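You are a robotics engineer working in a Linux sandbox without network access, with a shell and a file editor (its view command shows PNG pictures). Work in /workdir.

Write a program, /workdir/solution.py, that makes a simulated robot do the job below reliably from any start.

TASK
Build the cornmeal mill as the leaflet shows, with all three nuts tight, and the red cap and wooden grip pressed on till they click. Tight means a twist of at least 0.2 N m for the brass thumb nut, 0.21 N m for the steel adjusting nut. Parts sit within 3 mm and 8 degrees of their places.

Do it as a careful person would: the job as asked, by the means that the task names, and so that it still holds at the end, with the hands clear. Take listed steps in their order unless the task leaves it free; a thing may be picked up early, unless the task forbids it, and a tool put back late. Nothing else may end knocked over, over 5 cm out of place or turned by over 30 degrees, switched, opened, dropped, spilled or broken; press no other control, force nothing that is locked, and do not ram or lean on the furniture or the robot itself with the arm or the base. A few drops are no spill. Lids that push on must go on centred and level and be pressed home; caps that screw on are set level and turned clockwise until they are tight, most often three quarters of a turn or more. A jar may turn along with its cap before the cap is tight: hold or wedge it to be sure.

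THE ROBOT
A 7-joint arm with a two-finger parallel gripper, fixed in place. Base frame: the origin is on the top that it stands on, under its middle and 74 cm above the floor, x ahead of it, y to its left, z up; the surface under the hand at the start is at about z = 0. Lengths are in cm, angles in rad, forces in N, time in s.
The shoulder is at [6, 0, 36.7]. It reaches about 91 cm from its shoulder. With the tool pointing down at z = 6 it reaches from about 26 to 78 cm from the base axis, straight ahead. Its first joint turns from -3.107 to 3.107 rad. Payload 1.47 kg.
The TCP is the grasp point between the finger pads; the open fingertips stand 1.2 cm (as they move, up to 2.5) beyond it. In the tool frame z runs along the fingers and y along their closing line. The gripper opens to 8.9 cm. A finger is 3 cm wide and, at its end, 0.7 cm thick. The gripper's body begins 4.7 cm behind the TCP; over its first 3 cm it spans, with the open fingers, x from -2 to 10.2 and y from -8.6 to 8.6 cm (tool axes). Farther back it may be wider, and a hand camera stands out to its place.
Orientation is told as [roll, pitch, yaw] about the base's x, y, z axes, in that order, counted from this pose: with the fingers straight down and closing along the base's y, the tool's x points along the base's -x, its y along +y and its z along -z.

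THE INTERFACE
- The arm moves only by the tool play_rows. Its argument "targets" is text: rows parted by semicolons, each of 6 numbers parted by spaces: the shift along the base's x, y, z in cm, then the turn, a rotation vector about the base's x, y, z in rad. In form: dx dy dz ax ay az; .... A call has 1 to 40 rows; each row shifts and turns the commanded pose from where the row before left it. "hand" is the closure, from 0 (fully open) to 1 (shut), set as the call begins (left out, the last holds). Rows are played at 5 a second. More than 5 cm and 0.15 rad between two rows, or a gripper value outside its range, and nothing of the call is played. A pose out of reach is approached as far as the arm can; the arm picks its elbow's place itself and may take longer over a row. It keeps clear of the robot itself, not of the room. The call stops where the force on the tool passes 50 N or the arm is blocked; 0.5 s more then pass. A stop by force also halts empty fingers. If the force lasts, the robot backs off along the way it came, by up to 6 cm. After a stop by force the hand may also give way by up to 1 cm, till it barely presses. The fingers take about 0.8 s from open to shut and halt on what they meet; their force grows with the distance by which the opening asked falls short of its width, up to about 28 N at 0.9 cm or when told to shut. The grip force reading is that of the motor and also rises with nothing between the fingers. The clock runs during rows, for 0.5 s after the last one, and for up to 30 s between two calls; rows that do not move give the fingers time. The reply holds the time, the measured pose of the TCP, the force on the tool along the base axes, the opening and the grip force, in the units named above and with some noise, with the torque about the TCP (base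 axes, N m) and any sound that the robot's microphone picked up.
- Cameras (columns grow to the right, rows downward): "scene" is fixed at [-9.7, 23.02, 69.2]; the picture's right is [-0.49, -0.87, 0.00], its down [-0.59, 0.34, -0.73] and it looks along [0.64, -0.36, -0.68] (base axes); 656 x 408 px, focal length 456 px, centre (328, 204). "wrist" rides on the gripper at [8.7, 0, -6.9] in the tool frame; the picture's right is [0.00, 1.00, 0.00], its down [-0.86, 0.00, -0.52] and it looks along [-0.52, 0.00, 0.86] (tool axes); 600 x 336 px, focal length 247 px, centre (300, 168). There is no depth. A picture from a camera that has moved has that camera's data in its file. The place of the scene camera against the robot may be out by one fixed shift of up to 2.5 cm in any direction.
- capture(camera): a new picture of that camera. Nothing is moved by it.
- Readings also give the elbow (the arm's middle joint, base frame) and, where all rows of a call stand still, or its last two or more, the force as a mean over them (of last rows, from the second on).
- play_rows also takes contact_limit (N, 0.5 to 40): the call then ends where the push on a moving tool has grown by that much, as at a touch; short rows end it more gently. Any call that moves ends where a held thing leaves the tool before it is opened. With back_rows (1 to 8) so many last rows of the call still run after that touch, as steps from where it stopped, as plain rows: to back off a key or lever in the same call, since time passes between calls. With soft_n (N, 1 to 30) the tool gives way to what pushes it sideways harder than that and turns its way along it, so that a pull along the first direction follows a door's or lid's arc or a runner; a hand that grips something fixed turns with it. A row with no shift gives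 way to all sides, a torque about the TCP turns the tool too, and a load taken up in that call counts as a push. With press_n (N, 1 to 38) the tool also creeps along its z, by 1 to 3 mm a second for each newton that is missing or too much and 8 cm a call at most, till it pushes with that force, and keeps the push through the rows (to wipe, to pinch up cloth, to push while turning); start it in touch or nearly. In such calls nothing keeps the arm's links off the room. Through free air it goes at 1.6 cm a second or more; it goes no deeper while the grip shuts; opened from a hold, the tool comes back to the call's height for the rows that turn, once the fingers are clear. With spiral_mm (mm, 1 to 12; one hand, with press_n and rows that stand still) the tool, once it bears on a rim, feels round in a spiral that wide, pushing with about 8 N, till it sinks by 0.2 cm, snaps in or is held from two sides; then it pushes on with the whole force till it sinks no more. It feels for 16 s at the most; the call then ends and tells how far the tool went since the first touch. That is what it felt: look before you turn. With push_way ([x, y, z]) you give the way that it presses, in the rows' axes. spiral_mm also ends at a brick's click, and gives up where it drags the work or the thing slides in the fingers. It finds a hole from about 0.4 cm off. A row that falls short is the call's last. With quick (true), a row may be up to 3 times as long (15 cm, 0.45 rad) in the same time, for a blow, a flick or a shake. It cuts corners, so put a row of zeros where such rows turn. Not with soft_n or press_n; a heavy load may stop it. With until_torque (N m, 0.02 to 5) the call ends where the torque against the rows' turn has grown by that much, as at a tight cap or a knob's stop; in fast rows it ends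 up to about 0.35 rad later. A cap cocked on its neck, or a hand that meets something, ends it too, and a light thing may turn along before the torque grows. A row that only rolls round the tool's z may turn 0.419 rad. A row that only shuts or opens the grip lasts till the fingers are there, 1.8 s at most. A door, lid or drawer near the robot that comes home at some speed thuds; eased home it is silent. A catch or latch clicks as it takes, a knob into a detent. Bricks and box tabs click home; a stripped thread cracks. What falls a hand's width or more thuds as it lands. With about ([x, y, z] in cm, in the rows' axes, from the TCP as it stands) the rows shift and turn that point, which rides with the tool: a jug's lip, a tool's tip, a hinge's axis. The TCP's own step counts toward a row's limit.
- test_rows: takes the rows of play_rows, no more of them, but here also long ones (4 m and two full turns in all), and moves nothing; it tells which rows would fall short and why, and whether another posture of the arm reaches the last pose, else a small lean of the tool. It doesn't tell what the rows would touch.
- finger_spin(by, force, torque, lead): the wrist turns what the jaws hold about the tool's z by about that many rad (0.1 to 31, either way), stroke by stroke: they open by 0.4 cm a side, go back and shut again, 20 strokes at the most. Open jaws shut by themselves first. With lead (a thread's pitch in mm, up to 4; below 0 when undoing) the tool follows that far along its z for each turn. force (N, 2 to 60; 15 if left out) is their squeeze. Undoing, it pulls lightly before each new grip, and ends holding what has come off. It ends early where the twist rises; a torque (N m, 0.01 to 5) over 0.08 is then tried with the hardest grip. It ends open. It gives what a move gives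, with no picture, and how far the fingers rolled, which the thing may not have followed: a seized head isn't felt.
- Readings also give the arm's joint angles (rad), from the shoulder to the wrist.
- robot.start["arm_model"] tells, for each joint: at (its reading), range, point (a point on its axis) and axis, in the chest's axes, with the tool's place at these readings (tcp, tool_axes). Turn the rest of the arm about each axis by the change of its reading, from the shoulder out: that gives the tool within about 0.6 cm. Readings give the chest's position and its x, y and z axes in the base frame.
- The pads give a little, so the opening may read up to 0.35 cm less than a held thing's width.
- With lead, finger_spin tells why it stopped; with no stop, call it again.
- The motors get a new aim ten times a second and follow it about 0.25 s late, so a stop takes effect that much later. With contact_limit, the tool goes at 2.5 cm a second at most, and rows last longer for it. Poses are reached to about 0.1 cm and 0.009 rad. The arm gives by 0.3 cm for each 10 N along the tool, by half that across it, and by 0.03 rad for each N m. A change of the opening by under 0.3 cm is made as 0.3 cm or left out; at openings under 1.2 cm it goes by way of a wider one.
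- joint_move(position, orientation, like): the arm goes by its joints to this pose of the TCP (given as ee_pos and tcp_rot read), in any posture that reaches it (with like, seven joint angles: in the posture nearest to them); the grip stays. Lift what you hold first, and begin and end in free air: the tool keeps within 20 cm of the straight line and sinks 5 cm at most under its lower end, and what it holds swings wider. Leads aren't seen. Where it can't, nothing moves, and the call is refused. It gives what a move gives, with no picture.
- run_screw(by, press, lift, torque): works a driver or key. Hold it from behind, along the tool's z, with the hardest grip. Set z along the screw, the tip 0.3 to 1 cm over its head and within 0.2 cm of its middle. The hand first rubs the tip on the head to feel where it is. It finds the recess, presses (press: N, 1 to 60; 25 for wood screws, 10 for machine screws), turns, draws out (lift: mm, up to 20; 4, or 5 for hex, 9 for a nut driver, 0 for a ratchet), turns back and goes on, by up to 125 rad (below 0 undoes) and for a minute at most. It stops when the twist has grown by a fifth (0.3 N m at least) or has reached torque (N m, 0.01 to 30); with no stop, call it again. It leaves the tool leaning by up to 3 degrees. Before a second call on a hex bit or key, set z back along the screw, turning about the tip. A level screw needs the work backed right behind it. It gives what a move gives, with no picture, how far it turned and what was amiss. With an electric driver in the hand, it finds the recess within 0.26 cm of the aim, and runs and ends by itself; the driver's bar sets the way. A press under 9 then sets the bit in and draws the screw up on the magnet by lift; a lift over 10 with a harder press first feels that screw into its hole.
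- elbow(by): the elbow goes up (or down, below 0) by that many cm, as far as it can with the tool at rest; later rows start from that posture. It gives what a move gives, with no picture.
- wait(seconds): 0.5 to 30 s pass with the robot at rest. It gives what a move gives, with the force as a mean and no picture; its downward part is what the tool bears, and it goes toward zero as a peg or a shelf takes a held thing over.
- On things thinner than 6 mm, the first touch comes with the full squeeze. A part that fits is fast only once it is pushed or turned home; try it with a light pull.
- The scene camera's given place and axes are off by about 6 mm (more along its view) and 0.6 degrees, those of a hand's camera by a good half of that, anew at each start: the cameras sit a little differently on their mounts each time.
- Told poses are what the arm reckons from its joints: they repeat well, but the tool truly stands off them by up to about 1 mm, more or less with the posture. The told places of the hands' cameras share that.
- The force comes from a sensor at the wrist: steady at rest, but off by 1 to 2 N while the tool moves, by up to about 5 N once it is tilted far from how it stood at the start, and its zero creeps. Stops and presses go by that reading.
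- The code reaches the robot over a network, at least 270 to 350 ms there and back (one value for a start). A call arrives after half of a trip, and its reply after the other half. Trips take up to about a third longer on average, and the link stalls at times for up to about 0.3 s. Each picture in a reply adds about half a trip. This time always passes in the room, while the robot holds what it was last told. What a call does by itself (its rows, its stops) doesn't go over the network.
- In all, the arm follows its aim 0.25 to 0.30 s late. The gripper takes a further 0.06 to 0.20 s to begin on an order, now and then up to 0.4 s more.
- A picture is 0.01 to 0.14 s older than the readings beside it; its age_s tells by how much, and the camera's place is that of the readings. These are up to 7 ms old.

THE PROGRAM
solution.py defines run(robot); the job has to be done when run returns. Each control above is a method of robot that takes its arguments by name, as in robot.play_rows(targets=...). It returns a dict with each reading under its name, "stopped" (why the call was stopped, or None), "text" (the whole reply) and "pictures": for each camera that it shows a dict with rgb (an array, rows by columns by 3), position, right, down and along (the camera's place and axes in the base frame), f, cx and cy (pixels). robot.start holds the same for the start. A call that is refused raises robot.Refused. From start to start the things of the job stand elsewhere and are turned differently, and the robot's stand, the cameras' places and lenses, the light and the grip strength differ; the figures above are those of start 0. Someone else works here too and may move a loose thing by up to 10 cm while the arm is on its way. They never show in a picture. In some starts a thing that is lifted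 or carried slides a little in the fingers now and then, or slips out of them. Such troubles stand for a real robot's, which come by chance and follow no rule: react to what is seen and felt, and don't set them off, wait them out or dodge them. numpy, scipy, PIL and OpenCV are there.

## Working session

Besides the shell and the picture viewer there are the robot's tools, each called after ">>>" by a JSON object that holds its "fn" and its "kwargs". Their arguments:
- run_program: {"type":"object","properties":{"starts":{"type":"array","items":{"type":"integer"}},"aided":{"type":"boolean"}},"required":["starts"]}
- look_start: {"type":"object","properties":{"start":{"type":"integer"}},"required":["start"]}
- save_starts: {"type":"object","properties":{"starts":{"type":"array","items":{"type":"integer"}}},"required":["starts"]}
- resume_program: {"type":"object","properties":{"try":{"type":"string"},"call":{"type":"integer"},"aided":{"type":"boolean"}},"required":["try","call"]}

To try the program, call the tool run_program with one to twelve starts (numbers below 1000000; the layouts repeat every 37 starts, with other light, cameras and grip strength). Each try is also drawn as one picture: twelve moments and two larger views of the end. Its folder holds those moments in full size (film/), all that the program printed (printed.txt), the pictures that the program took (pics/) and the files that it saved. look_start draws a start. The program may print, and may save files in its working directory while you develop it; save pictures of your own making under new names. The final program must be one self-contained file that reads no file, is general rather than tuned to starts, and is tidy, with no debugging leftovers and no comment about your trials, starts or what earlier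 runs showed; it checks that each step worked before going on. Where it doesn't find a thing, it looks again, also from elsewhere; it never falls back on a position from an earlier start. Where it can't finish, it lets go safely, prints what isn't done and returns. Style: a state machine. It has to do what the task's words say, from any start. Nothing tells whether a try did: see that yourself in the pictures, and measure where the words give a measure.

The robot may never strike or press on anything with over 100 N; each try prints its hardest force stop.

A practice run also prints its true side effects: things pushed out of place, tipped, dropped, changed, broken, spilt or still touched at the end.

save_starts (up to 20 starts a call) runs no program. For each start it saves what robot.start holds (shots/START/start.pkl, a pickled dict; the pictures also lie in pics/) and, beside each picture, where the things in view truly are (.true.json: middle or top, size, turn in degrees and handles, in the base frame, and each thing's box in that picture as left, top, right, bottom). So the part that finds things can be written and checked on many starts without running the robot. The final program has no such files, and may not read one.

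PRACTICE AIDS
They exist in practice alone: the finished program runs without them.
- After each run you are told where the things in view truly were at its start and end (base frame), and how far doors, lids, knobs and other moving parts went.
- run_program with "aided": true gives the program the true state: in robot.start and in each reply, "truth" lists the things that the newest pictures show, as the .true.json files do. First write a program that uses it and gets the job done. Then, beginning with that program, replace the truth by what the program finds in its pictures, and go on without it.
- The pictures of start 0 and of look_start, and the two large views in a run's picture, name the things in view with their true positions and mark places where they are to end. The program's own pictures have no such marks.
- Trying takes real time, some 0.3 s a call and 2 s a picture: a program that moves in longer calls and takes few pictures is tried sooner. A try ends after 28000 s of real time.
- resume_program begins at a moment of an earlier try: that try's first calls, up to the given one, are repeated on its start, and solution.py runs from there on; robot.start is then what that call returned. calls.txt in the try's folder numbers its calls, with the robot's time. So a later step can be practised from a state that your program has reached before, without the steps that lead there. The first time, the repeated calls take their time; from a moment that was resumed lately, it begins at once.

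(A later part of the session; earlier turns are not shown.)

```bash
cd /workdir && cat src/i_job.py
```

```text
# ---------------------------------------------------------------- the job

PATIENCE, MOST_STATES = 8, 100
TIGHT, STILL_TIGHT, WELL_TIGHT = 0.23, 0.25, 0.29


class Job:
    """A state machine: each state is a method that does its part and names the next state."""

    def __init__(self, robot):
        self.arm, self.world = Arm(robot), World()
        self.pilot = Pilot(self.arm, self.arm.kinematics, self.world)
        self.planner, self.scout = Planner(self.pilot), Scout(self.pilot)
        self.done, self.states, self.setbacks, self.tries, self.clicks, self.misses = 0, 0, 0, 0, 0, []
        self.thing = self.plan = self.views = self.origin = self.held = self.seat = self.proud = None

    def run(self, state="survey"):
        while state != "stop":
            try:
                print('==', state, self.step.kind.name if self.done < len(STEPS) else '')  #D
                hook(self, state)  #D
                state = getattr(self, state)()
            except Setback as setback:
                print(f"{state}: {setback}")
                self.setbacks += 1
                state = setback.retry if self.base else "survey"
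            self.states += 1
            if state != "stop" and (self.setbacks > PATIENCE or self.states > MOST_STATES):
                state = "finish"

    # what the states share

    @property
    def step(self):
        return STEPS[self.done]

    @property
    def name(self):
        return (self.thing or self.step).kind.name

    @property
    def base(self):
        return self.world.first(BASE)

    @property
    def load(self):
        return self.thing.kind.shape, self.held

    def carried(self):
        """The held thing's pose."""
        return self.arm.tool @ self.held

    def holding(self):
        width = self.plan.grasp.width
        return abs(self.arm.opening - width + 0.1) < min(0.45, 0.3 + width / 10)

    def expect_held(self):
        if not self.holding():
            raise Setback(f"the {self.name} has left the fingers")

    def carry(self, frame):
        """Carries the held part to a pose, and sees there how it sits in the fingers."""
        self.pilot.travel(frame @ inv(self.held), self.load, (self.thing,))
        self.expect_held()
        return self.watch()

    def watch(self):
        view = self.arm.look()
        self.held, agreed = track_hold(self.thing.kind, self.plan.grasp, self.held, view)
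        self.thing.frame = view.tool @ self.held
        if agreed < 0.25 and self.thing.kind is not DOWEL and not self.plan.then and self.setbacks < 4:
            raise Setback(f"the {self.name} sits askew in the fingers")
        return view

    def lower(self, seat, bottom, gates):
        """Lowers the held part along the upright line through `seat`, to the height `bottom` or to a stop. It goes
        slowly through each gate. Tells whether it met a stop."""
        for gate in [gate for gate in gates if bottom < gate < self.carried()[2, 3] + 0.05] + [bottom + 0.3]:
            if self.carried()[2, 3] > gate + 0.45 and self.guide(seat, gate + 0.3, 0.45, 5):
                return True
            if self.guide(seat, max(bottom, gate - 0.5), 0.08, 3.5):
                return True
        return False

    def guide(self, seat, height, step, limit):
        """Takes the held part to a height on the upright line through `seat`. Where it binds on the spindle, it is
        twisted to and fro as it goes on. Tells whether it met a stop."""
        arm = self.arm

        def tool_at(level, turn=0.0):
            return nudged(seat, (0, 0, level - seat[2, 3], 0, 0, turn)) @ inv(self.held)

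        while arm.line(tool_at(height), step, contact_limit=limit):
            level = self.carried()[2, 3]
            if self.seat is None or not self.holding() or not self.step.may_bind(level):
                return True
            way = np.clip(height - level, -0.5, 0.5)
            twists = (0.25, 0.25), (0.75, -0.25), (1.0, 0.0)
            if any(arm.line(tool_at(level + share * way, turn), contact_limit=8) for share, turn in twists):
                arm.line(tool_at(self.carried()[2, 3]))
            print('wriggled', level, self.carried()[2, 3])  #D
            if (self.carried()[2, 3] - level) * np.sign(way) < 0.15:
                return True
        return False

    def let_go(self):
        """Opens the fingers without first easing the push, and draws them off the part."""
        arm, thing, grasp = self.arm, self.thing, self.plan.grasp
        frame, tool = self.carried(), arm.tool
        thing.frame = upright(*frame[:3, 3], yaw_of(frame))
        arm.grip(grasp.loose)
        self.held = None
        arm.line(shifted(tool, frame[:3, :3] @ grasp.way * 2.5), 0.7)

    def sight(self, frame, aside):
        """Carries the part to over `frame`, or up to `aside` beside it so as to leave the seat in view. Returns the
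        view from there and the base's pose as it appears in it."""
        tool = frame @ inv(self.held)
        back = np.cross(tool[:3, 1], UP)
        back *= np.sign(back @ (tool[:3, 3] - apply(tool, CAMERA_MOUNT[:3, 3]))) / norm(back)
        obstacles, spot = self.pilot.obstacles((self.thing,)), frame
        for distance in np.arange(aside, 0, -1.0)[::-1]:
            joints = self.pilot.kinematics.solve(shifted(tool, distance * back))
            if joints is None or self.pilot.room_at(joints, round(self.arm.opening, 1), self.load, obstacles) < 0.8:
                break
            spot = shifted(frame, distance * back)
        view = self.carry(spot)
        seen, agreed, _ = locate(BASE, self.base.frame, [view], self.world.screens(self.base), 0.1, 0.005, 0.05, 0.002)
        print('base', round(agreed, 2), seen[:3, 3] - self.base.position, rotvec(seen[:3, :3] @ self.base.frame[:3, :3].T))  #D
        if agreed < 0.35:
            raise Setback("the mill base is not where it was")
        return view, seen

    # finding and taking a part

    def survey(self):
        self.scout.survey()
        self.setbacks = 0
        return "choose"

    def choose(self):
        """Plans how to take the next part to its seat, or else to a handier place, or to clear its way. Of two like
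        parts, one that has been lost is found first, and one that has fallen on the base is taken first."""
        step, planner, self.thing = self.step, self.planner, None
        loose = self.world.loose(step.kind)
        lost = len(loose) < sum(later.kind is step.kind for later in STEPS[self.done:])
        if not loose or lost and self.origin is not None and self.setbacks < 3:
            return "seek"
        loose = [thing for thing in loose if thing.position[2] > SLOT_TOP] or loose
        plannings = (lambda thing: (thing, planner.to_seat(thing, thing.frame, step)),
                     lambda thing: (thing, planner.parking(thing, lambda spot: planner.to_seat(thing, spot, step))),
                     lambda thing: (thing, planner.relaying(thing)),
                     lambda thing: planner.clearing(thing, step))
        for planning, thing in itertools.product(plannings, loose):
            for frame in thing.alike():
                thing.frame = frame
                taken, plan = planning(thing)
                if plan:
                    self.thing, self.plan, self.origin = taken, plan, taken.frame
                    return "approach"
        self.thing, self.origin = loose[0], loose[0].frame
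        return "drag"

    def drag(self):
        """Drags a part that can't be taken into the open, with the shut fingers on its top."""
        arm, thing = self.arm, self.thing
        tool, way = self.planner.dragging(thing) or (None, None)
        if tool is None:
            self.give_up_part(thing.frame)
            raise Setback(f"the {self.name} can't be reached", "seek")
        arm.grip(0)
        self.pilot.travel(shifted(tool, -7 * tool[:3, 2]))
        if self.scout.confirm(thing, [arm.look()]):
            arm.line(shifted(tool, -0.6 * tool[:3, 2]), 0.45, contact_limit=4)
            if arm.line(shifted(tool, -0.4 * UP), 0.08, contact_limit=3):
                arm.shift(way, 0.2, press_n=4, push_way=[0, 0, -1])
                thing.frame = shifted(thing.frame, way)
            arm.shift(0.4 * UP)
            arm.shift(-7 * tool[:3, 2])
            self.scout.confirm(thing, [arm.look()])
        raise Setback(f"the {self.name} was out of reach", "choose")

    def seek(self):
        if not self.scout.seek(self.step.kind, None if self.origin is None else self.origin[:3, 3]):
            self.setbacks += 2
            raise Setback(f"the {self.name} is not in sight", "choose")
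        return "choose"

    def just_over(self):
        """The tool's pose on its way to the grasp at which the pads are just clear of the part."""
        thing, grasp = self.thing, self.plan.grasp
        overlap = thing.kind.height - apply(grasp.frame, pads(grasp.loose).skin)[:, 2].min()
        return thing.frame @ shifted(grasp.frame, np.clip(overlap + 0.5, 2, 4) * grasp.way)

    def approach(self):
        """Comes down over the part in two stages, and sees at each that it is still there."""
        arm, thing, grasp = self.arm, self.thing, self.plan.grasp
        arm.grip(grasp.loose)
        try:
            self.pilot.travel(thing.frame @ shifted(grasp.frame, 6 * grasp.way))
        except Setback:
            self.shun(thing.frame)
            raise
        self.views = [arm.look()]
        if not self.scout.confirm(thing, self.views):
            raise Setback(f"the {self.name} is not where it was", "choose")
        self.scout.refresh(self.views[0], thing.position)
        if arm.line(self.just_over(), 1.0, contact_limit=5):
            self.shun(thing.frame)
            raise Setback(f"the fingers met something over the {self.name}")
        self.views.append(arm.look())
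        if not self.scout.confirm(thing, self.views):
            arm.shift(5 * UP)
            raise Setback(f"the {self.name} is not where it was", "choose")
        return "grasp"

    def grasp(self):
        """Takes the part, sees how it sits in the fingers, and lifts it."""
        arm, thing, grasp = self.arm, self.thing, self.plan.grasp
        if arm.line(self.just_over()) or arm.line(thing.frame @ grasp.frame, 0.3, contact_limit=5):
            self.shun(thing.frame)
            raise Setback(f"the fingers met something on their way to the {self.name}")
        arm.grip(0)
        held, agreed = measure_hold(thing, grasp, self.views[-1], arm.look(), self.world.screens(thing))
        print('held', round(agreed, 2), (inv(grasp.frame) - held)[:3, 3], rotvec(held[:3, :3] @ grasp.frame[:3, :3]))  #D
        if not self.holding() or agreed < (0.05 if thing.kind is DOWEL else 0.2) and len(self.misses) < 2:
            if arm.opening < 0.1 and any(norm(thing.position - place) < 0.5 for place in self.misses):
                self.world.mirages.append((thing.kind, thing.position))
                self.world.things.remove(thing)
            self.misses.append(thing.position)
            self.shun(thing.frame)
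            arm.grip(grasp.loose)
            raise Setback(f"the fingers have missed the {self.name}")
        self.held, self.origin, self.seat, self.tries = held, arm.tool @ held, None, 0
        arm.shift(3 * UP, 0.5)
        self.expect_held()
        return "park" if self.plan.then else "slide" if thing.kind is BOX else "aim"

    def park(self):
        """Sets the part down at a handier place."""
        spot = self.plan.poses[-1]
        self.carry(shifted(spot, 3 * UP))
        self.lower(spot, spot[2, 3] - 0.3, ())
        self.expect_held()
        self.let_go()
        self.thing.frame = spot
        return self.plan.then

    def relocate(self):
        self.scout.relocate()
        return "choose"

    # putting it in its place

    def aim(self):
        """Finds the seat exactly, and brings the part over it."""
        step, (over, last) = self.step, self.plan.poses
        view, seen = self.sight(shifted(over, UP), min(step.kind.shape.high[1], 3.5) + 1.5)
        gate = step.gates[0] if step.kind is LOWER else step.gates[-1]
        point, yaw = apply(seen, (*step.seat[:2, 3], gate)), yaw_of(last) + yaw_of(seen) - yaw_of(self.base.frame)
        if step.rider:
            rider = self.world.first(step.rider[0])
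            guess = seen @ inv(self.base.frame) @ rider.frame
            frame, agreed, _ = locate(rider.kind, guess, [view], self.world.screens(rider), 0.1, 0.1)
            print('rider', round(agreed, 2), frame[:3, 3] - guess[:3, 3], round(wrap(yaw_of(frame) - yaw_of(guess)), 3))  #D
            frame = frame if agreed > 0.25 else guess
            point = apply(frame @ step.rider[1], (0, 0, gate - rider.position[2]))
            if step.kind is CRANK:
                yaw += wrap(yaw_of(frame) - yaw, UPPER.period)
        self.seat = upright(*point[:2], point[2] - gate + step.seat[2, 3], yaw)
        if self.arm.line(shifted(self.seat, (over[2, 3] - step.seat[2, 3] + 1.0) * UP) @ inv(self.held), 1.0):
            raise Setback(f"the {self.name} does not get over its seat")
        return "insert"

    def is_on(self):
        """Whether the held part is through its last gate, and far enough down to be let go."""
        step = self.step
        depth = step.gates[-1] - step.seat[2, 3]
        allowed = depth - 0.25 if step.finish != "check" else step.short + np.clip(depth - step.short - 0.35, 0.3, 0.7)
        print('lowered', self.carried()[:3, 3] - self.seat[:3, 3], self.arm.force)  #D
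        return self.carried()[2, 3] < self.seat[2, 3] + allowed

    def insert(self):
        """Lowers the part on to its seat. Where it lands on a rim, it feels round for the way in."""
        step, seat, arm = self.step, self.seat, self.arm
        gates = [gate + seat[2, 3] - step.seat[2, 3] for gate in step.gates]
        goal, idle, self.clicks = shifted(seat, step.short * UP), arm.force, arm.clicks
        turns = [turn / step.key for turn in (0.1, -0.2, 0.3, -0.4)] if step.key else []
        for attempt in range(7):
            touched = self.lower(seat, goal[2, 3] - (0.0 if step.short else 0.3), gates)
            self.expect_held()
            if touched and step.kind is DOWEL:
                arm.press(arm.aim, 14, (goal @ inv(self.held))[2, 3] + 0.2, idle)
            if not self.is_on():
                self.watch()
            height = self.carried()[2, 3]
            if not self.is_on():
                arm.play([np.zeros(6)] * 2, press_n=6, spiral_mm=5 if attempt else 3, push_way=[0, 0, -1])
                self.expect_held()
            now = self.carried()
            if norm((now - self.seat)[:2, 3]) > 0.75:
                raise Setback(f"the {self.name} has slid off its seat")
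            if self.is_on():
                self.proud = THREAD_RUN
                return {THUMB_NUT: "screw", STEEL_NUT: "screw", CRANK: "align", GRIP: "trim"}.get(step.kind, "release")
            arm.shift(0.5 * UP, 0.2)
            if now[2, 3] < height - 0.15:
                seat = upright(*now[:2, 3], seat[2, 3], yaw_of(now))
            elif turns and height < gates[-1] + 0.4:
                seat = seat @ upright(yaw=turns.pop(0))
            elif attempt:
                break
            arm.line(shifted(seat, (self.carried()[2, 3] - seat[2, 3]) * UP) @ inv(self.held), 0.3)
        raise Setback(f"the {self.name} does not go on")

    def align(self):
        """Turns the crank to its place clockwise. That takes up its play, in which the nut would drag it along."""
        arm, place = self.arm, self.carried()[:3, 3] + 0.05 * UP
        for turn in (HEX_PLAY + 0.02, 0.012):
            arm.line(upright(*place, yaw_of(self.base.frame) + turn) @ inv(self.held), turn=0.02)
        return "release"

    def trim(self):
        """Brings the crank into line by the grip, which may have pushed it aside as it went on."""
        base = self.base.frame
        aside = (inv(base) @ self.carried())[1, 3]
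        print('trim', round(aside, 2))  #D
        if abs(aside) > 0.08:
            self.arm.shift(-np.clip(1.2 * aside, -0.6, 0.6) * base[:3, 1], 0.06, contact_limit=10)
        self.seat = upright(*self.carried()[:2, 3], self.seat[2, 3], yaw_of(self.seat))
        return "release"

    def release(self):
        self.let_go()
        return self.step.finish

    def slide(self):
        """Puts the scoop box into the slot as far as the hand can take it."""
        arm = self.arm
        self.sight(shifted(self.plan.poses[0], 9.0 * UP), 0.0)
        first, *others = [frame @ inv(self.held) for frame in self.plan.poses]
        stopped = arm.line(shifted(first, 2 * UP), 1.0, contact_limit=5) or arm.line(first, 0.4, contact_limit=5)
        inside = not stopped
        for tool in others:
            stopped = stopped or arm.line(tool, 0.3, contact_limit=5)
        self.expect_held()
        if stopped and norm(arm.tool[:3, 3] - others[-1][:3, 3]) > 0.5:
            if inside:
                arm.line(first, 0.5, contact_limit=10)
            raise Setback("the scoop box does not go into the slot")
        self.seat = self.base.frame @ self.step.seat
        return "release"

    def push(self):
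        """Pushes the scoop box home with shut fingers."""
        arm, base = self.arm, self.base.frame
        start, end = (inv(base) @ self.thing.frame)[1, 3] - KNOB_END - 0.7, self.step.seat[1, 3] - KNOB_END
        others, options = self.pilot.obstacles((self.thing,)), []
        for turn in range(4):
            axes = hand_axes(turn * PI / 2)
            half, cost = (PAD_HALF, 0.0) if turn % 2 else (FINGER_BACK, 1.0)
            tools = [base @ pose((0, y - half, 2.0 + fingertip(0)), axes) for y in (start, end)]
            options.append((cost + sum(self.planner.strain(tool, (0.0,), others, 3.0) for tool in tools), turn, tools))
        cost, _, (first, last) = min(options)
        if cost == math.inf:
            raise Setback("there is no room to push the scoop box", "finish")
        arm.grip(0)
        self.pilot.travel(shifted(first, 2.5 * UP))
        stopped = arm.line(first, 0.5, contact_limit=5)
        way = base[:3, 1]
        if not stopped and not arm.line(shifted(last, -0.5 * way), 0.3, contact_limit=8 + 3 * self.setbacks):
            arm.line(last, 0.06, contact_limit=8 + 3 * self.setbacks)
        short = (last - arm.tool)[:3, 3] @ way
        print('pushed', short)  #D
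        arm.shift(3 * UP if stopped else 0.3 * UP - 0.8 * way, 0.4)
        self.thing.frame = shifted(self.seat, -(short + 1.0 if stopped else short) * way)
        if (stopped or short > 0.25) and self.setbacks < 3:
            raise Setback("the scoop box is not home")
        return "check"

    # making it fast

    def regrip(self):
        """Takes the nut anew at the start of a stroke. Returns the twist that is read with open fingers."""
        arm, grasp = self.arm, self.plan.grasp
        start = upright(*self.seat[:3, 3] + self.proud * UP, yaw_of(self.plan.poses[-1])) @ grasp.frame
        arm.grip(grasp.loose)
        if self.held is None:
            self.pilot.travel(shifted(start, 2.5 * UP))
            arm.line(start, 0.3, contact_limit=5)
        arm.turn((yaw_of(start) - yaw_of(arm.aim) + 1.0) % (2 * PI) - 1.0)
        arm.line(start)
        idle, self.held = arm.twist, inv(grasp.frame)
        arm.grip(0)
        if not self.holding():
            arm.grip(grasp.loose)
            self.give_up_part(self.seat)
            raise Setback(f"the {self.name} is not on its thread")
        return idle

    def screw(self):
        """Runs the nut down, stroke by stroke, till it turns stiffly."""
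        stroke = self.plan.stroke
        while self.proud > -0.35:
            self.regrip()
            if self.arm.turn(-stroke, 0.4 if self.proud > 0.25 else 0.12, LEAD * stroke, until_torque=0.14):
                return "tighten"
            self.proud -= LEAD * stroke
        self.proud = THREAD_RUN
        raise Setback(f"the {self.name} does not take the thread")

    def tighten(self, enough=WELL_TIGHT):
        """Turns the nut in small steps till two readings of the twist are well over what counts as tight."""
        arm, twists = self.arm, [0.0]
        for _ in range(3):
            idle = self.regrip()
            for _ in range(int(min(1.3, self.plan.stroke) / 0.04)):
                arm.turn(-0.04)
                twists = sorted(twists + [arm.twist - idle])
                if twists[-2] > enough:
                    break
            print('twists', np.round(twists[-5:], 2), self.proud)  #D
            if not 0.12 < twists[-2] <= enough:
                break
        if twists[-2] <= 0.12:
            self.proud -= LEAD
            return "screw"
        self.let_go()
        if twists[-2] < TIGHT:
            raise Setback(f"the {self.name} is not tight", "tighten")
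        return "line_up" if self.step.kind is STEEL_NUT else "advance"

    def line_up(self):
        """Sees that the nut has left the crank in line with the base. If it has not, the crank is turned by its pin,
        and the nut is tried again."""
        arm, crank, heading = self.arm, self.world.first(CRANK), yaw_of(self.base.frame)
        error = wrap(heading - yaw_of(crank.frame)) if self.scout.find_turn(crank) else 0.0
        wanted = upright(*crank.position, heading + 0.02 + np.clip(0.3 * error * (1 + self.setbacks), -0.02, 0.08))
        plan = self.planner.best(CRANK, crank.frame, PIN_GRASPS, [wanted], CRANK.period, (crank,))[1]
        if abs(error) < 0.03 or plan is None or self.setbacks > 4:
            return "advance"
        arm.grip(plan.grasp.loose)
        self.pilot.travel(shifted(crank.frame @ plan.grasp.frame, 4 * UP))
        if not arm.line(crank.frame @ plan.grasp.frame, 0.3, contact_limit=5):
            arm.grip(0)
            arm.line(wanted @ plan.grasp.frame, 0.15, contact_limit=15)
            arm.grip(plan.grasp.loose)
            crank.frame = wanted
        arm.shift(4 * UP)
        raise Setback("the crank was not in line", "try_nut")

    def try_nut(self):
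        return self.tighten(STILL_TIGHT)

    def press(self):
        """Presses the part home with shut fingers: a dowel to the bottom of its hole, the others till they click."""
        arm, thing, kind = self.arm, self.thing, self.step.kind
        tool = self.planner.presser(thing, [self.seat[:3, 3] + kind.height * UP], PRESSING_LEANS)
        if tool is None:
            raise Setback(f"there is no room to press the {self.name}", "finish")
        proud = max(0.0, thing.position[2] - self.seat[2, 3])
        self.pilot.travel(shifted(tool, (proud + 2.0) * UP))
        arm.grip(0)
        idle = arm.force
        touched = (arm.line(shifted(tool, (proud + 0.4) * UP), 0.4, contact_limit=4)
                   or arm.line(shifted(tool, -0.5 * UP), 0.06, contact_limit=4))
        if touched and (kind is DOWEL or arm.clicks == self.clicks):
            arm.press(tool, min(46, 42 + 2 * self.setbacks), tool[2, 3] - 0.5, idle)
        proud = arm.tool[2, 3] - tool[2, 3]
        print('pressed', arm.clicks - self.clicks, arm.tool[:3, 3] - tool[:3, 3], arm.force)  #D
        arm.line(shifted(tool, proud * UP), 0.3)
        arm.shift(2 * UP)
        if not touched:
            self.give_up_part(self.seat)
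            raise Setback(f"the {self.name} is not on its seat")
        if proud > 0.3 or kind is not DOWEL and arm.clicks == self.clicks and self.setbacks < 3:
            raise Setback(f"the {self.name} is not home")
        return "advance"

    def check(self):
        """Sees that the part sits where it belongs; in doubt, from other sides too. Where the pictures show it neither
        there nor near by, it is put on anew, and then what was felt as it went on stands."""
        thing, kind, place = self.thing, self.thing.kind, self.seat[:3, 3]
        self.arm.shift(np.clip(SPINDLE_TOP + 5.5 - self.arm.tool[2, 3], 0, 6) * UP)
        views, twists, screens = [self.arm.look()], [0.0, 1.3, -1.3], self.world.screens(thing)
        turns = np.arange(0, PI, 0.15) if kind is HOUSING else [0.0]
        guesses = [upright(*place, yaw_of(thing.frame) + turn) for turn in turns]
        while True:
            fits = (locate(kind, guess, views, screens, 0.3, 0.1, 0.2, 0.05) for guess in guesses)
            frame, agreed, _ = max(fits, key=lambda found: found[1])
            off, inward = frame[:3, 3] - place, self.base.frame[:3, 1]
            if kind is BOX:
                off = min(0.0, off @ inward) * inward
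            turned = kind is HOUSING and abs(wrap(yaw_of(frame) - yaw_of(self.seat), PI)) > 0.1
            print('check', round(agreed, 2), off, round(wrap(yaw_of(frame) - yaw_of(guesses[0])), 3), round(lean_of(frame), 3))  #D
            thing.frame = upright(*place, yaw_of(frame))
            if agreed > 0.3 and norm(off[:2]) < 0.27 and abs(off[2]) < 0.5 and not turned:
                return "advance"
            if not twists:
                break
            views += self.scout.view_of(place + kind.height / 2 * UP, 22, twists.pop(0), (0.0, 0.3, 0.6))
        if kind is BOX and agreed > 0.3:
            thing.frame = shifted(self.seat, off)
            raise Setback("the scoop box is not home")
        if self.world.search([kind], views, place, 25, fallen=True):
            self.give_up_part(self.seat)
            raise Setback(f"the {self.name} is not on its seat")
        if kind is not BOX and (self.setbacks < 3 or turned and agreed > 0.3):
            raise Setback(f"the {self.name} does not sit right", "retake")
        return "advance"

    def retake(self):
        """Takes a part that has gone on wrong as it was held before."""
        arm, grasp = self.arm, self.plan.grasp
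        self.pilot.travel(self.seat @ shifted(grasp.frame, 3 * grasp.way))
        arm.line(self.seat @ grasp.frame, 0.3, contact_limit=5)
        arm.grip(0)
        self.held = inv(arm.tool) @ self.thing.frame
        if not self.holding():
            arm.grip(grasp.loose)
            self.give_up_part(self.seat)
        return "recover"

    def advance(self):
        thing = self.thing
        thing.frame, thing.fitted = upright(*self.seat[:3, 3], yaw_of(thing.frame)), True
        self.done, self.states, self.setbacks, self.misses, self.planner.shunned = self.done + 1, 0, 0, [], []
        self.origin = self.seat = None
        return "choose" if self.done < len(STEPS) else "finish"

    # when something has gone wrong

    def shun(self, *frames):
        """Has the planner keep from the present grasp on the part in these poses."""
        self.planner.shunned += [frame @ self.plan.grasp.frame for frame in frames]

    def give_up_part(self, frame):
        """Forgets the part at hand, so that it will be looked for round about a pose."""
        self.world.things.remove(self.thing)
        self.origin, self.held, self.seat = upright(*frame[:2, 3]), None, None

    def recover(self):
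        """Gets the hand clear. A part that is still in the fingers is tried again and then put back; one that has
        fallen is looked for; one that is on its guide is made fast."""
        arm, step = self.arm, self.step
        if self.held is not None:
            frame = self.carried()
            guided = (self.seat is not None and norm((frame - self.seat)[:2, 3]) < 0.6
                      and frame[2, 3] < (step.gates + (0,))[0] - 0.2)
            top = step.gates[0] + 1.5 if guided else frame[2, 3] + 2.0
            if self.holding() and not (self.guide(frame, top, 0.45, 8) and guided) and self.holding():
                self.seat, self.tries = None, self.tries + 1
                if self.tries % 2:
                    return "park" if self.plan.then else "slide" if step.kind is BOX else "aim"
                self.shun(self.origin, self.plan.poses[-1])
                self.plan = Plan(self.plan.grasp, [self.origin], "relocate")
                return "park"
            if guided:
                self.let_go()
                self.thing.frame, self.proud = shifted(self.seat, step.short * UP), THREAD_RUN
            else:
                self.give_up_part(frame)
        arm.shift(np.clip(14 - arm.tool[2, 3], 3, 8) * UP, 1.0, contact_limit=8)
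        return "choose" if self.seat is None else step.finish

    def finish(self):
        """Sets down what is held, takes the hand clear, and tells what is not done."""
        arm = self.arm
        if self.held is not None and self.holding():
            if self.seat is None:
                with contextlib.suppress(Setback):
                    self.carry(shifted(self.origin, 3 * UP))
                arm.shift(-self.carried()[2, 3] * UP, 0.5, contact_limit=4)
            self.let_go()
        arm.shift(max(0.0, 33 - arm.tool[2, 3]) * UP, 1.0, contact_limit=8)
        missing = ", ".join(step.kind.name for step in STEPS[self.done:])
        print(f"Not done: {missing}." if missing else "The mill is built.")
        return "stop"


def run(robot):
    Job(robot).run()
```

```bash
cd /workdir && cat src/a_head.py src/c_models.py && cat x3.py dev_tail.py ed.py
```

```text
"""Builds the cornmeal mill of the leaflet. Lengths are in cm, angles in rad, forces in N."""
import contextlib
import functools
import itertools
import math

import cv2
import numpy as np
from scipy.spatial import ConvexHull
from scipy.spatial.transform import Rotation

PI = math.pi
UP = np.array([0.0, 0.0, 1.0])


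# ---------------------------------------------------------------- poses (4 x 4 matrices)

def rot(vector):
    return cv2.Rodrigues(np.asarray(vector, float))[0]


def rotvec(matrix):
    return Rotation.from_matrix(matrix).as_rotvec()


def pose(position=(0, 0, 0), axes=None):
    result = np.eye(4)
    result[:3, 3] = position
    if axes is not None:
        result[:3, :3] = axes
    return result


def upright(x=0.0, y=0.0, z=0.0, yaw=0.0):
    return pose((x, y, z), rot((0, 0, yaw)))


def shifted(frame, shift):
    return pose(frame[:3, 3] + shift, frame[:3, :3])


def nudged(frame, change):
    """The frame shifted by change[:3] and turned about its origin by change[3:6], both in the outer axes."""
    return pose(frame[:3, 3] + change[:3], rot(change[3:6]) @ frame[:3, :3])


def change_to(frame, target):
    return np.r_[target[:3, 3] - frame[:3, 3], rotvec(target[:3, :3] @ frame[:3, :3].T)]


def inv(frame):
    return pose(-frame[:3, :3].T @ frame[:3, 3], frame[:3, :3].T)


def apply(frame, points):
    return np.asarray(points, float) @ frame[:3, :3].T + frame[:3, 3]


def yaw_of(frame):
    return math.atan2(frame[1, 0], frame[0, 0])


def lean_of(frame):
    return math.acos(min(1.0, max(-1.0, frame[2, 2])))


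def is_lying(frame):
    return lean_of(frame) > 0.8


def is_upturned(frame):
    return lean_of(frame) > 2.5


def wrap(angle, period=2 * PI):
    return (angle + period / 2) % period - period / 2


def norm(vector):
    return float(np.linalg.norm(vector))


# ---------------------------------------------------------------- the robot's own shape (tool frame)

PAD_HALF, FINGER_BACK = 1.5, 1.3
WIDEST = 8.9
CAMERA_PITCH = 0.5433
CAMERA_MOUNT = pose((8.663, 0, -6.957), rot((0, -CAMERA_PITCH, 0)) @ rot((0, 0, PI / 2)))
ARM_AXIS = np.array([6.0, 0.0, 0.0])


def fingertip(opening):
    """How far the fingertips stand beyond the TCP: they swing on links of 5.5 cm."""
    return math.sqrt(5.5 ** 2 - (opening / 2 - 0.9) ** 2) - 3.0


@functools.lru_cache(maxsize=None)
def pads(opening):
    tip, gap = fingertip(opening), opening / 2
    return Shape([block(-PAD_HALF, PAD_HALF, *sorted((side * gap, side * (gap + 0.7))), tip - 3.9, tip)
                  for side in (-1, 1)])


@functools.lru_cache(maxsize=None)
def hand(opening):
    """All of the hand but its pads."""
    tip, gap = fingertip(opening), opening / 2
    reach = np.interp(opening, (0, 2.7, 5.7, WIDEST), (5.0, 6.2, 7.5, 8.6))
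    level = np.interp(opening, (0, 2.7, 5.7, WIDEST), (-4.0, -4.3, -5.0, -6.4))
    palm = [(x * s, y * t, z) for x, y, z in ((2.0, 4.6, -4.7), (2.3, 5.1, -5.6), (3.75, 4.7, -14), (3.75, 3.8, -15))
            for s in (-1, 1) for t in (-1, 1)]
    lens = [(x, y, z) for x in (-1.25, 1.25) for y in (-1.25, 1.25) for z in (-2.5, -0.2)]
    strut = [(x, y, z + t) for x, z in ((3.2, -12.4), (8.4, -8.9)) for y in (-0.5, 0.5) for t in (-0.5, 0.5)]
    pieces = [Hull(palm), Hull(apply(CAMERA_MOUNT, lens)), Hull(strut), block(-5.6, -3, -1.7, 1.7, -11.7, -8.2),
              Round(4.0, -19, -15), block(-1, 1, -5.4, -3, -17.5, -15.4)]
    for side in (-1, 1):
        knuckle = [(gap + 0.1, tip - 3.9), (gap + 1.5, tip - 3.8), (gap + 1.6, tip - 5), (gap * 0.3 + 0.2, -4.9),
                   (gap * 0.3 + 1.8, -5.5)]
        link = [(gap + 1.0, tip - 4.2), (gap + 3.5, tip - 5.3), (reach, level), (reach - 0.4, level - 1),
                (4.5, level - 2.4)]
        pieces += [block(-0.95, 0.95, *sorted((side * (gap + 0.7), side * (gap + FINGER_BACK))), tip - 4.2, tip - 0.95),
                   Hull([(x, side * y, z) for y, z in knuckle for x in (-1.55, 1.55)]),
                   Hull([(x, side * y, z) for y, z in link for x in (-0.7, 0.7)])]
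    return Shape(pieces, 0.7)


def finger_edges(opening):
    """The fingers' outline as the wrist camera sees it."""
    tip, segments = fingertip(opening), []
    for side in (-1, 1):
        face = side * (opening / 2 + 0.02)
        segments += [((1.5, face + side * 0.24, tip - 0.15), (1.5, face + side * 0.58, tip - 0.15)),
                     ((1.2, face, tip - 0.12), (-1.2, face, tip - 0.12)),
                     ((-1.48, face, tip - 0.4), (-1.48, face, tip - 3.0))]
    return Shape([Lines(segments)], 0.12)


# the robot's stand, with the margin that the arm keeps from it by itself
STAND = Shape([Hull([(*corner, z) for inset, z in ((1.1, 4.5), (0, 5.6), (0, 10.7), (1.1, 11.8))
                     for corner in oblong(-13, 14.1 - inset, -14.3 + inset, 24.3 - inset)]),
               Round(11.3, 0, 6), Round(5.6, 10, 42, at=(6, 0)), Round(3.2, 10, 70, at=(0, 16))], 1.0)


# ---------------------------------------------------------------- the things (each in its own frame, foot at z = 0)

class Kind:
    """What a thing looks like: its shape, its colour at the `probes`, and the turn after which it looks the same
    (0 if it is round). It is searched for at places `grid` apart, by its `outline` from above in the pose `rest`."""

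    def __init__(self, name, shape, colour, probes, period=0.0, grid=0.3, rest=np.eye(4)):
        self.name, self.shape, self.colour, self.period, self.grid, self.rest = name, shape, colour, period, grid, rest
        self.probes = apply(rest, probes)
        self.height = float(shape.high[2])
        points, tangents = shape.edges(apply(inv(rest), (0, -1.0, 500.0)))
        points, tangents = apply(rest, points), tangents @ rest[:3, :3].T
        chosen = np.flatnonzero((np.abs(tangents[:, 2]) < 0.95) & (points[:, 2] > 0.05))
        chosen = chosen[(np.arange(min(40, len(chosen))) * 0.618 % 1 * len(chosen)).astype(int)]
        self.outline = points[chosen], tangents[chosen]

    def fallen(self, slope=0.0):
        """The same thing as it lies with its top end along x, which rises by `slope`."""
        rest = pose(axes=rot((0, PI / 2 - slope, 0))) @ pose((0, 0, -self.height / 2))
        rest[2, 3] -= apply(rest, self.shape.skin)[:, 2].min()
        if is_upturned(rest):
            return Kind(self.name, self.shape, self.colour, around(0.65, 0), 0.0, self.grid, rest)
        probes = [(0, 0, share * self.height) for share in (0.2, 0.4, 0.6, 0.8)]
        return Kind(self.name, self.shape, self.colour, probes, 2 * PI, self.grid, rest)


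def around(radius, z):
    return [(radius * math.cos(k * PI / 3), radius * math.sin(k * PI / 3), z) for k in range(6)]


def disc(name, colour, radius, height, bore):
    return Kind(name, Shape([Round(radius, 0, height), Hole(bore, height)], 0.15), colour,
                around((radius + bore) / 2, height))


def tray(name, colour, rim):
    sides = ((-12.5, 12.5, -15.5, -14.8), (-12.5, 12.5, 14.8, 15.5), (-12.5, -11.8, -15.5, 15.5),
             (11.8, 12.5, -15.5, 15.5))
    outline = [((x, -13.5, rim + 0.01), (x, 13.5, rim + 0.01)) for x in (-12.45, 12.45)]
    outline += [((-10.5, y, rim + 0.01), (10.5, y, rim + 0.01)) for y in (-15.45, 15.45)]
    pieces = [block(*side, 0, rim, shown=False) for side in sides]
    shape = Shape(pieces + [Lines(outline)], 0.7)
    probes = [(x, y, TRAY_FLOOR + 0.05) for x in (-10.5, -3.5, 3.5, 10.5) for y in (-13.5, -4.5, 4.5, 13.5)]
    return Kind(name, shape, colour, probes, PI, 1.0)


def on_leaflet(x, up, off=0.0):
    return x, up * math.sin(LEAFLET_LEAN) - off, up * math.cos(LEAFLET_LEAN)


TRAY_FLOOR = 0.4
DECK, APRON, SLOT_TOP, SLOT_MOUTH = 6.18, 1.13, 4.49, -6.5
SPINDLE_TOP, STUD_TOP, STUD_X, DOWEL_X, CRANK_PIN_X = 20.45, 8.4, 7.5, 1.8, 7.5
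KNOB_END, RACK_X, RACK_FLOOR = 6.6, 2.5, 0.3
LEAFLET_LEAN, LEAFLET_HALF, LEAFLET_UP = 0.52, 21.7, 31.0

BASE = Kind("mill base", Shape(
    [block(-9.48, 9.48, -9.98, 6.48, 0.46, APRON), block(-9.48, 9.48, -6.48, 6.48, SLOT_TOP, DECK),
     block(-9.48, -3.46, -6.47, 6.47, APRON, SLOT_TOP), block(3.46, 9.48, -6.47, 6.47, APRON, SLOT_TOP),
     block(-3.5, 3.5, 2.2, 6.48, APRON, SLOT_TOP, shown=False),
     Round(0.38, DECK, SPINDLE_TOP - 0.1, rims=(False, True))]
    + [Hole(0.51, DECK, (x, 0)) for x in (-DOWEL_X, DOWEL_X)]
    + [Round(0.26, DECK, STUD_TOP - 0.04, at=(x, 0), rims=(False, False)) for x in (-STUD_X, STUD_X)], 0.4),
    "dark", [(x, y, DECK) for x in (-8, -4, 4, 8) for y in (-5, 5)] + [(x, -9, APRON) for x in (-7, 7)],
    2 * PI, 0.8)
LEAFLET = Kind("leaflet", Shape(
    [Hull([p for x in (-LEAFLET_HALF, LEAFLET_HALF)
           for p in (on_leaflet(x, 0), on_leaflet(x, LEAFLET_UP), (x, 18, 0))]),
     Lines([(on_leaflet(x, 0, 0.05), on_leaflet(x, LEAFLET_UP, 0.05)) for x in (-LEAFLET_HALF, LEAFLET_HALF)]
           + [(on_leaflet(-LEAFLET_HALF, up, 0.05), on_leaflet(LEAFLET_HALF, up, 0.05))
              for up in (0.1, LEAFLET_UP)])], 1.0),
    "pale", [on_leaflet(x, up, 0.1) for x in (-20, -12.5, -4, 4, 12.5, 20) for up in (1.5, 9.5, 17)],
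    2 * PI, 1.5)
WALL = Shape([block(-70, 70, 18.5, 30, 0, 90)], 5.0)
GREY_TRAY, YELLOW_TRAY = tray("grey tray", "grey", 1.6), tray("yellow tray", "lemon", 1.2)
RACK = Kind("dowel rack", Shape([block(-4.48, 4.48, -1.98, 1.98, 0, 1.2)]
                                + [Hole(0.57, 1.2, (x, 0)) for x in (-RACK_X, RACK_X)], 0.3), "wood",
            [(x, y, 1.2) for x in (-3.8, 0, 3.8) for y in (-1.3, 1.3)], PI, 0.5)
BOX = Kind("scoop box", Shape(
    [block(-3.25, 3.25, -4.15, 4.15, 0, 2.72), Lines(ring_of(oblong(-2.95, 2.95, -3.85, 3.85), 2.72)),
     block(-0.78, 0.78, -6.47, -4.15, 0.55, 2.43)], 0.3),
    "brass", [(0, y, 2.43) for y in (-4.9, -5.4, -5.9)], 2 * PI, 0.5)
DOWEL = Kind("dowel", Shape([Round(0.49, 0.05, 2.94)], 0.12), "grey", [(0, 0, 3.0)])
GLINT = Kind("the bright stripe of a dowel on a dark ground", Shape([Round(0.36, 0.05, 2.94)], 0.12), "grey", [UP])
LOWER = Kind("lower burr", Shape([Round(2.84, 0, 1.79), Hole(0.44, 1.79)]
                                 + [Hole(0.53, 1.79, (x, 0)) for x in (-DOWEL_X, DOWEL_X)]),
             "grey", around(1.0, 1.79), PI)
BEARING = disc("bearing", "bronze", 1.08, 0.85, 0.43)
UPPER = Kind("upper burr", Shape([Round(2.85, 0, 1.6), Round(1.14, 1.6, 7.41), prism(hexagon(0.94), 7.41, 8.62),
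                                  Hole(0.43, 8.62)]), "grey", around(2.0, 1.6), PI / 3)
HOUSING = Kind("housing", Shape(
    [Round(3.68, 0, 4.12), Round(2.59, 4.12, 5.82), Hole(2.19, 5.82), block(-8.78, 8.78, -1.2, 1.2, 0, 0.67)]
    + [Hole(0.35, 0.67, (x, 0)) for x in (-STUD_X, STUD_X)], 0.3), "green", around(3.15, 4.12), PI, 0.5)
THUMB_NUT = Kind("thumb nut", Shape([Round(0.75, 0, 0.62, rims=(True, False)), Round(1.23, 0.62, 1.8),
                                     Hole(0.28, 1.8), Hole(0.3, 0)], 0.15), "brass", around(0.75, 1.8))
KNURLED = Kind("a thumb nut with the ribs that glint when it lies", Shape(THUMB_NUT.shape.pieces + [Lines(
    [[(1.23 * math.cos(k * PI / 6), 1.23 * math.sin(k * PI / 6), z) for z in (0.7, 1.7)] for k in range(12)])], 0.15),
    "brass", [UP])
HOPPER = Kind("hopper", Shape([Round(2.14, 0.88, 4.2, top=4.71, rims=(False, True)), Hole(4.28, 4.2),
                               Round(2.1, 0, 0.88, rims=(False, False))], 0.3), "pale", around(3.9, 4.2), grid=0.4)
CRANK = Kind("crank", Shape(
    [Round(1.7, 0, 1.17), Lines(ring_of(hexagon(0.945), 1.17)),
     Hull([(x, y, z) for x in (1.4, 8.5) for y in (-0.77, 0.77) for z in (0, 1.09)],
          [pair for z in (0, 1.09) for pair in ring_of(oblong(1.6, 8.5, -0.77, 0.77), z)[:3]]),
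     Round(0.4, 1.09, 3.5, at=(CRANK_PIN_X, 0), rims=(False, True))]),
    "green", [(x, 0, 1.17) for x in (-1.3, 1.5, 3, 4.5, 6)], 2 * PI, 0.5)
SPACER = disc("spacer", "dark", 1.45, 0.85, 0.43)
STEEL_NUT = disc("adjusting nut", "grey", 1.52, 1.39, 0.38)
GRIP = Kind("wooden grip", Shape([Round(1.08, 0, 2.63, rims=(True, False)),
                                  Round(1.25, 2.63, 3.15, top=1.47, rims=(False, False)),
                                  Round(1.47, 3.15, 4.24, rims=(False, True)),
                                  Round(1.3, 4.24, 4.8, top=0.6, rims=(False, False))], 0.15),
            "wood", around(0.8, 4.5))
CAP = Kind("red cap", Shape([Round(0.86, 0, 1.32), Round(0.75, 1.32, 1.7, top=0.3, rims=(False, False)),
                             Hole(0.42, 0)], 0.12), "red", around(0.45, 1.5))
FALLEN = {DOWEL: [DOWEL.fallen()], THUMB_NUT: [KNURLED.fallen(), THUMB_NUT.fallen(-PI / 2)],
          HOPPER: [HOPPER.fallen(0.57)], GRIP: [GRIP.fallen(0.12)], CAP: [CAP.fallen(), CAP.fallen(-PI / 2)]}


class Thing:
    """A thing at a known place."""

    def __init__(self, kind, frame):
        self.kind, self.frame, self.fitted = kind, frame, False

    @property
    def position(self):
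        return self.frame[:3, 3]

    def alike(self):
        """The poses that it can be taken to have: a lying dowel is the same from both ends."""
        if self.kind is DOWEL and is_lying(self.frame):
            return [self.frame, self.frame @ pose(DOWEL.height * UP, rot((0, PI, 0)))]
        return [self.frame]


def go(job,state,halt):
    DEV['halt']=halt+('finish',)
    try: job.run(state)
    except Done: return job.arm.robot.state!='finish'
def experiment(job):
    go(job,'survey',('choose',)); rng=np.random.default_rng(int(abs(job.base.position[1]*10))+DEV.get('seed',0)); spy=job.arm.robot
    for done in DEV['drops']:
        job.done=done; job.setbacks=job.states=0; job.misses=[]; job.planner.shunned=[]; job.origin=job.seat=job.held=None; kind=job.step.kind
        print('######## TEST',kind.name)
        if not go(job,'choose',('aim','slide')): print('######## NOT TAKEN'); continue
        thing=job.thing; h=rng.uniform(4,14 if kind is BOX else 22); place=job.carried()[:3,3]
        job.arm.shift((h-place[2])*UP,3.0); job.arm.line(nudged(job.arm.aim,np.r_[0,0,0,rng.normal(0,.12,2),0]))
        job.arm.grip(min(8.9,job.plan.grasp.loose+.5)); job.arm.rest(2); job.arm.shift(3*UP); job.arm.grip(0)
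        print('######## DROPPED',kind.name,round(h,1),place)
        ok=go(job,'recover',('aim','slide'))
        print('######## RETAKEN' if ok else '######## FAILED',kind.name,job.setbacks,spy.hold_error(job) if ok else '')
        if ok: job.plan=Plan(job.plan.grasp,[job.origin],'choose'); job.park()
        job.arm.shift(6*UP)


def hook(job,state):
    job.arm.robot.job=job; job.arm.robot.state=state
    if state=='choose' or state in DEV.get('save',()):
        th=job.world.things
        pickle.dump(dict(state=state,things=[(t.kind.name,t.frame,t.fitted) for t in th],cor=job.arm.correction,kin=job.pilot.kinematics.__dict__,done=job.done,
            thing=th.index(job.thing) if job.thing in th else None,held=job.held,seat=job.seat,proud=job.proud,origin=job.origin,joints=job.arm.joints,plan=job.plan and (job.plan.grasp.__dict__,job.plan.poses,job.plan.then,job.plan.stroke),aim=job.arm.aim),open(f'st_{job.arm.robot.n}.pkl','wb'))
        print('saved',job.arm.robot.n,'cpu',round(time.process_time()))
    if state=='choose' and job.done>=DEV.get('until',99) or state in DEV.get('halt',()): raise Done()
    if state in('insert','release','screw','park') and job.held is not None: print('true hold',job.arm.robot.hold_error(job))
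class Done(Exception): pass
def run(robot):
    robot=Spy(robot); state='survey'
    if DEV.get('resume'):
        S=pickle.load(open(DEV['resume'],'rb')); robot.n=int(DEV['resume'].split('st_')[-1][:-4])
        global Kinematics
        K=Kinematics.__new__(Kinematics); K.__dict__=S['kin']; Kinematics=lambda s:K
        job=Job(robot); job.arm.rest()
        kinds={k.name:k for k in globals().values() if isinstance(k,Kind)}
        for n,F,f in S['things']:
            job.world.things.append(Thing(kinds[n],F)); job.world.things[-1].fitted=f
        job.arm.correction=S["cor"]; job.arm.aim=job.arm.tool if DEV.get("fresh") else S.get("aim",job.arm.aim); job.done=S['done']; state=S['state']; job.held=S['held']; job.seat=S["seat"]; job.proud=S.get("proud"); job.origin=S.get("origin")
        if S['thing'] is not None: job.thing=job.world.things[S['thing']]
        if S['plan']:
            g=Grasp.__new__(Grasp); g.__dict__=S['plan'][0]; job.plan=Plan(g,*S['plan'][1:])
    else: job=Job(robot)
    robot.job=job
    try:
        if 'experiment' in globals(): experiment(job)
        else: job.run(state)
    except Done: pass
    except Exception:
        print(traceback.format_exc(limit=-3)); DEV["save"]=("end",); hook(job,"end")
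    print('cpu',round(time.process_time()))
    pickle.dump(dict(pics=robot.pics,tags=robot.tags,truth=list(robot.truth.values()),now=robot.now,world=[(t.kind.name,t.frame) for t in job.world.things],cor=job.arm.correction,start={k:v for k,v in robot.start.items() if k!='pictures'}),open('survey.pkl','wb'))
def sub(f,a,b):
    f='/workdir/src/'+[n for n in __import__('os').listdir('/workdir/src') if n.startswith(f)][0]
    s=open(f).read(); assert s.count(a)==1,(f,s.count(a),a); open(f,'w').write(s.replace(a,b))
def between(f,a,b,new):
    """replace from the start of a up to (not including) b"""
    f='/workdir/src/'+[n for n in __import__('os').listdir('/workdir/src') if n.startswith(f)][0]
    s=open(f).read(); assert s.count(a)==1,(f,s.count(a),a); i=s.index(a); j=len(s) if b is None else s.index(b,i+1); open(f,'w').write(s[:i]+new+s[j:])
```

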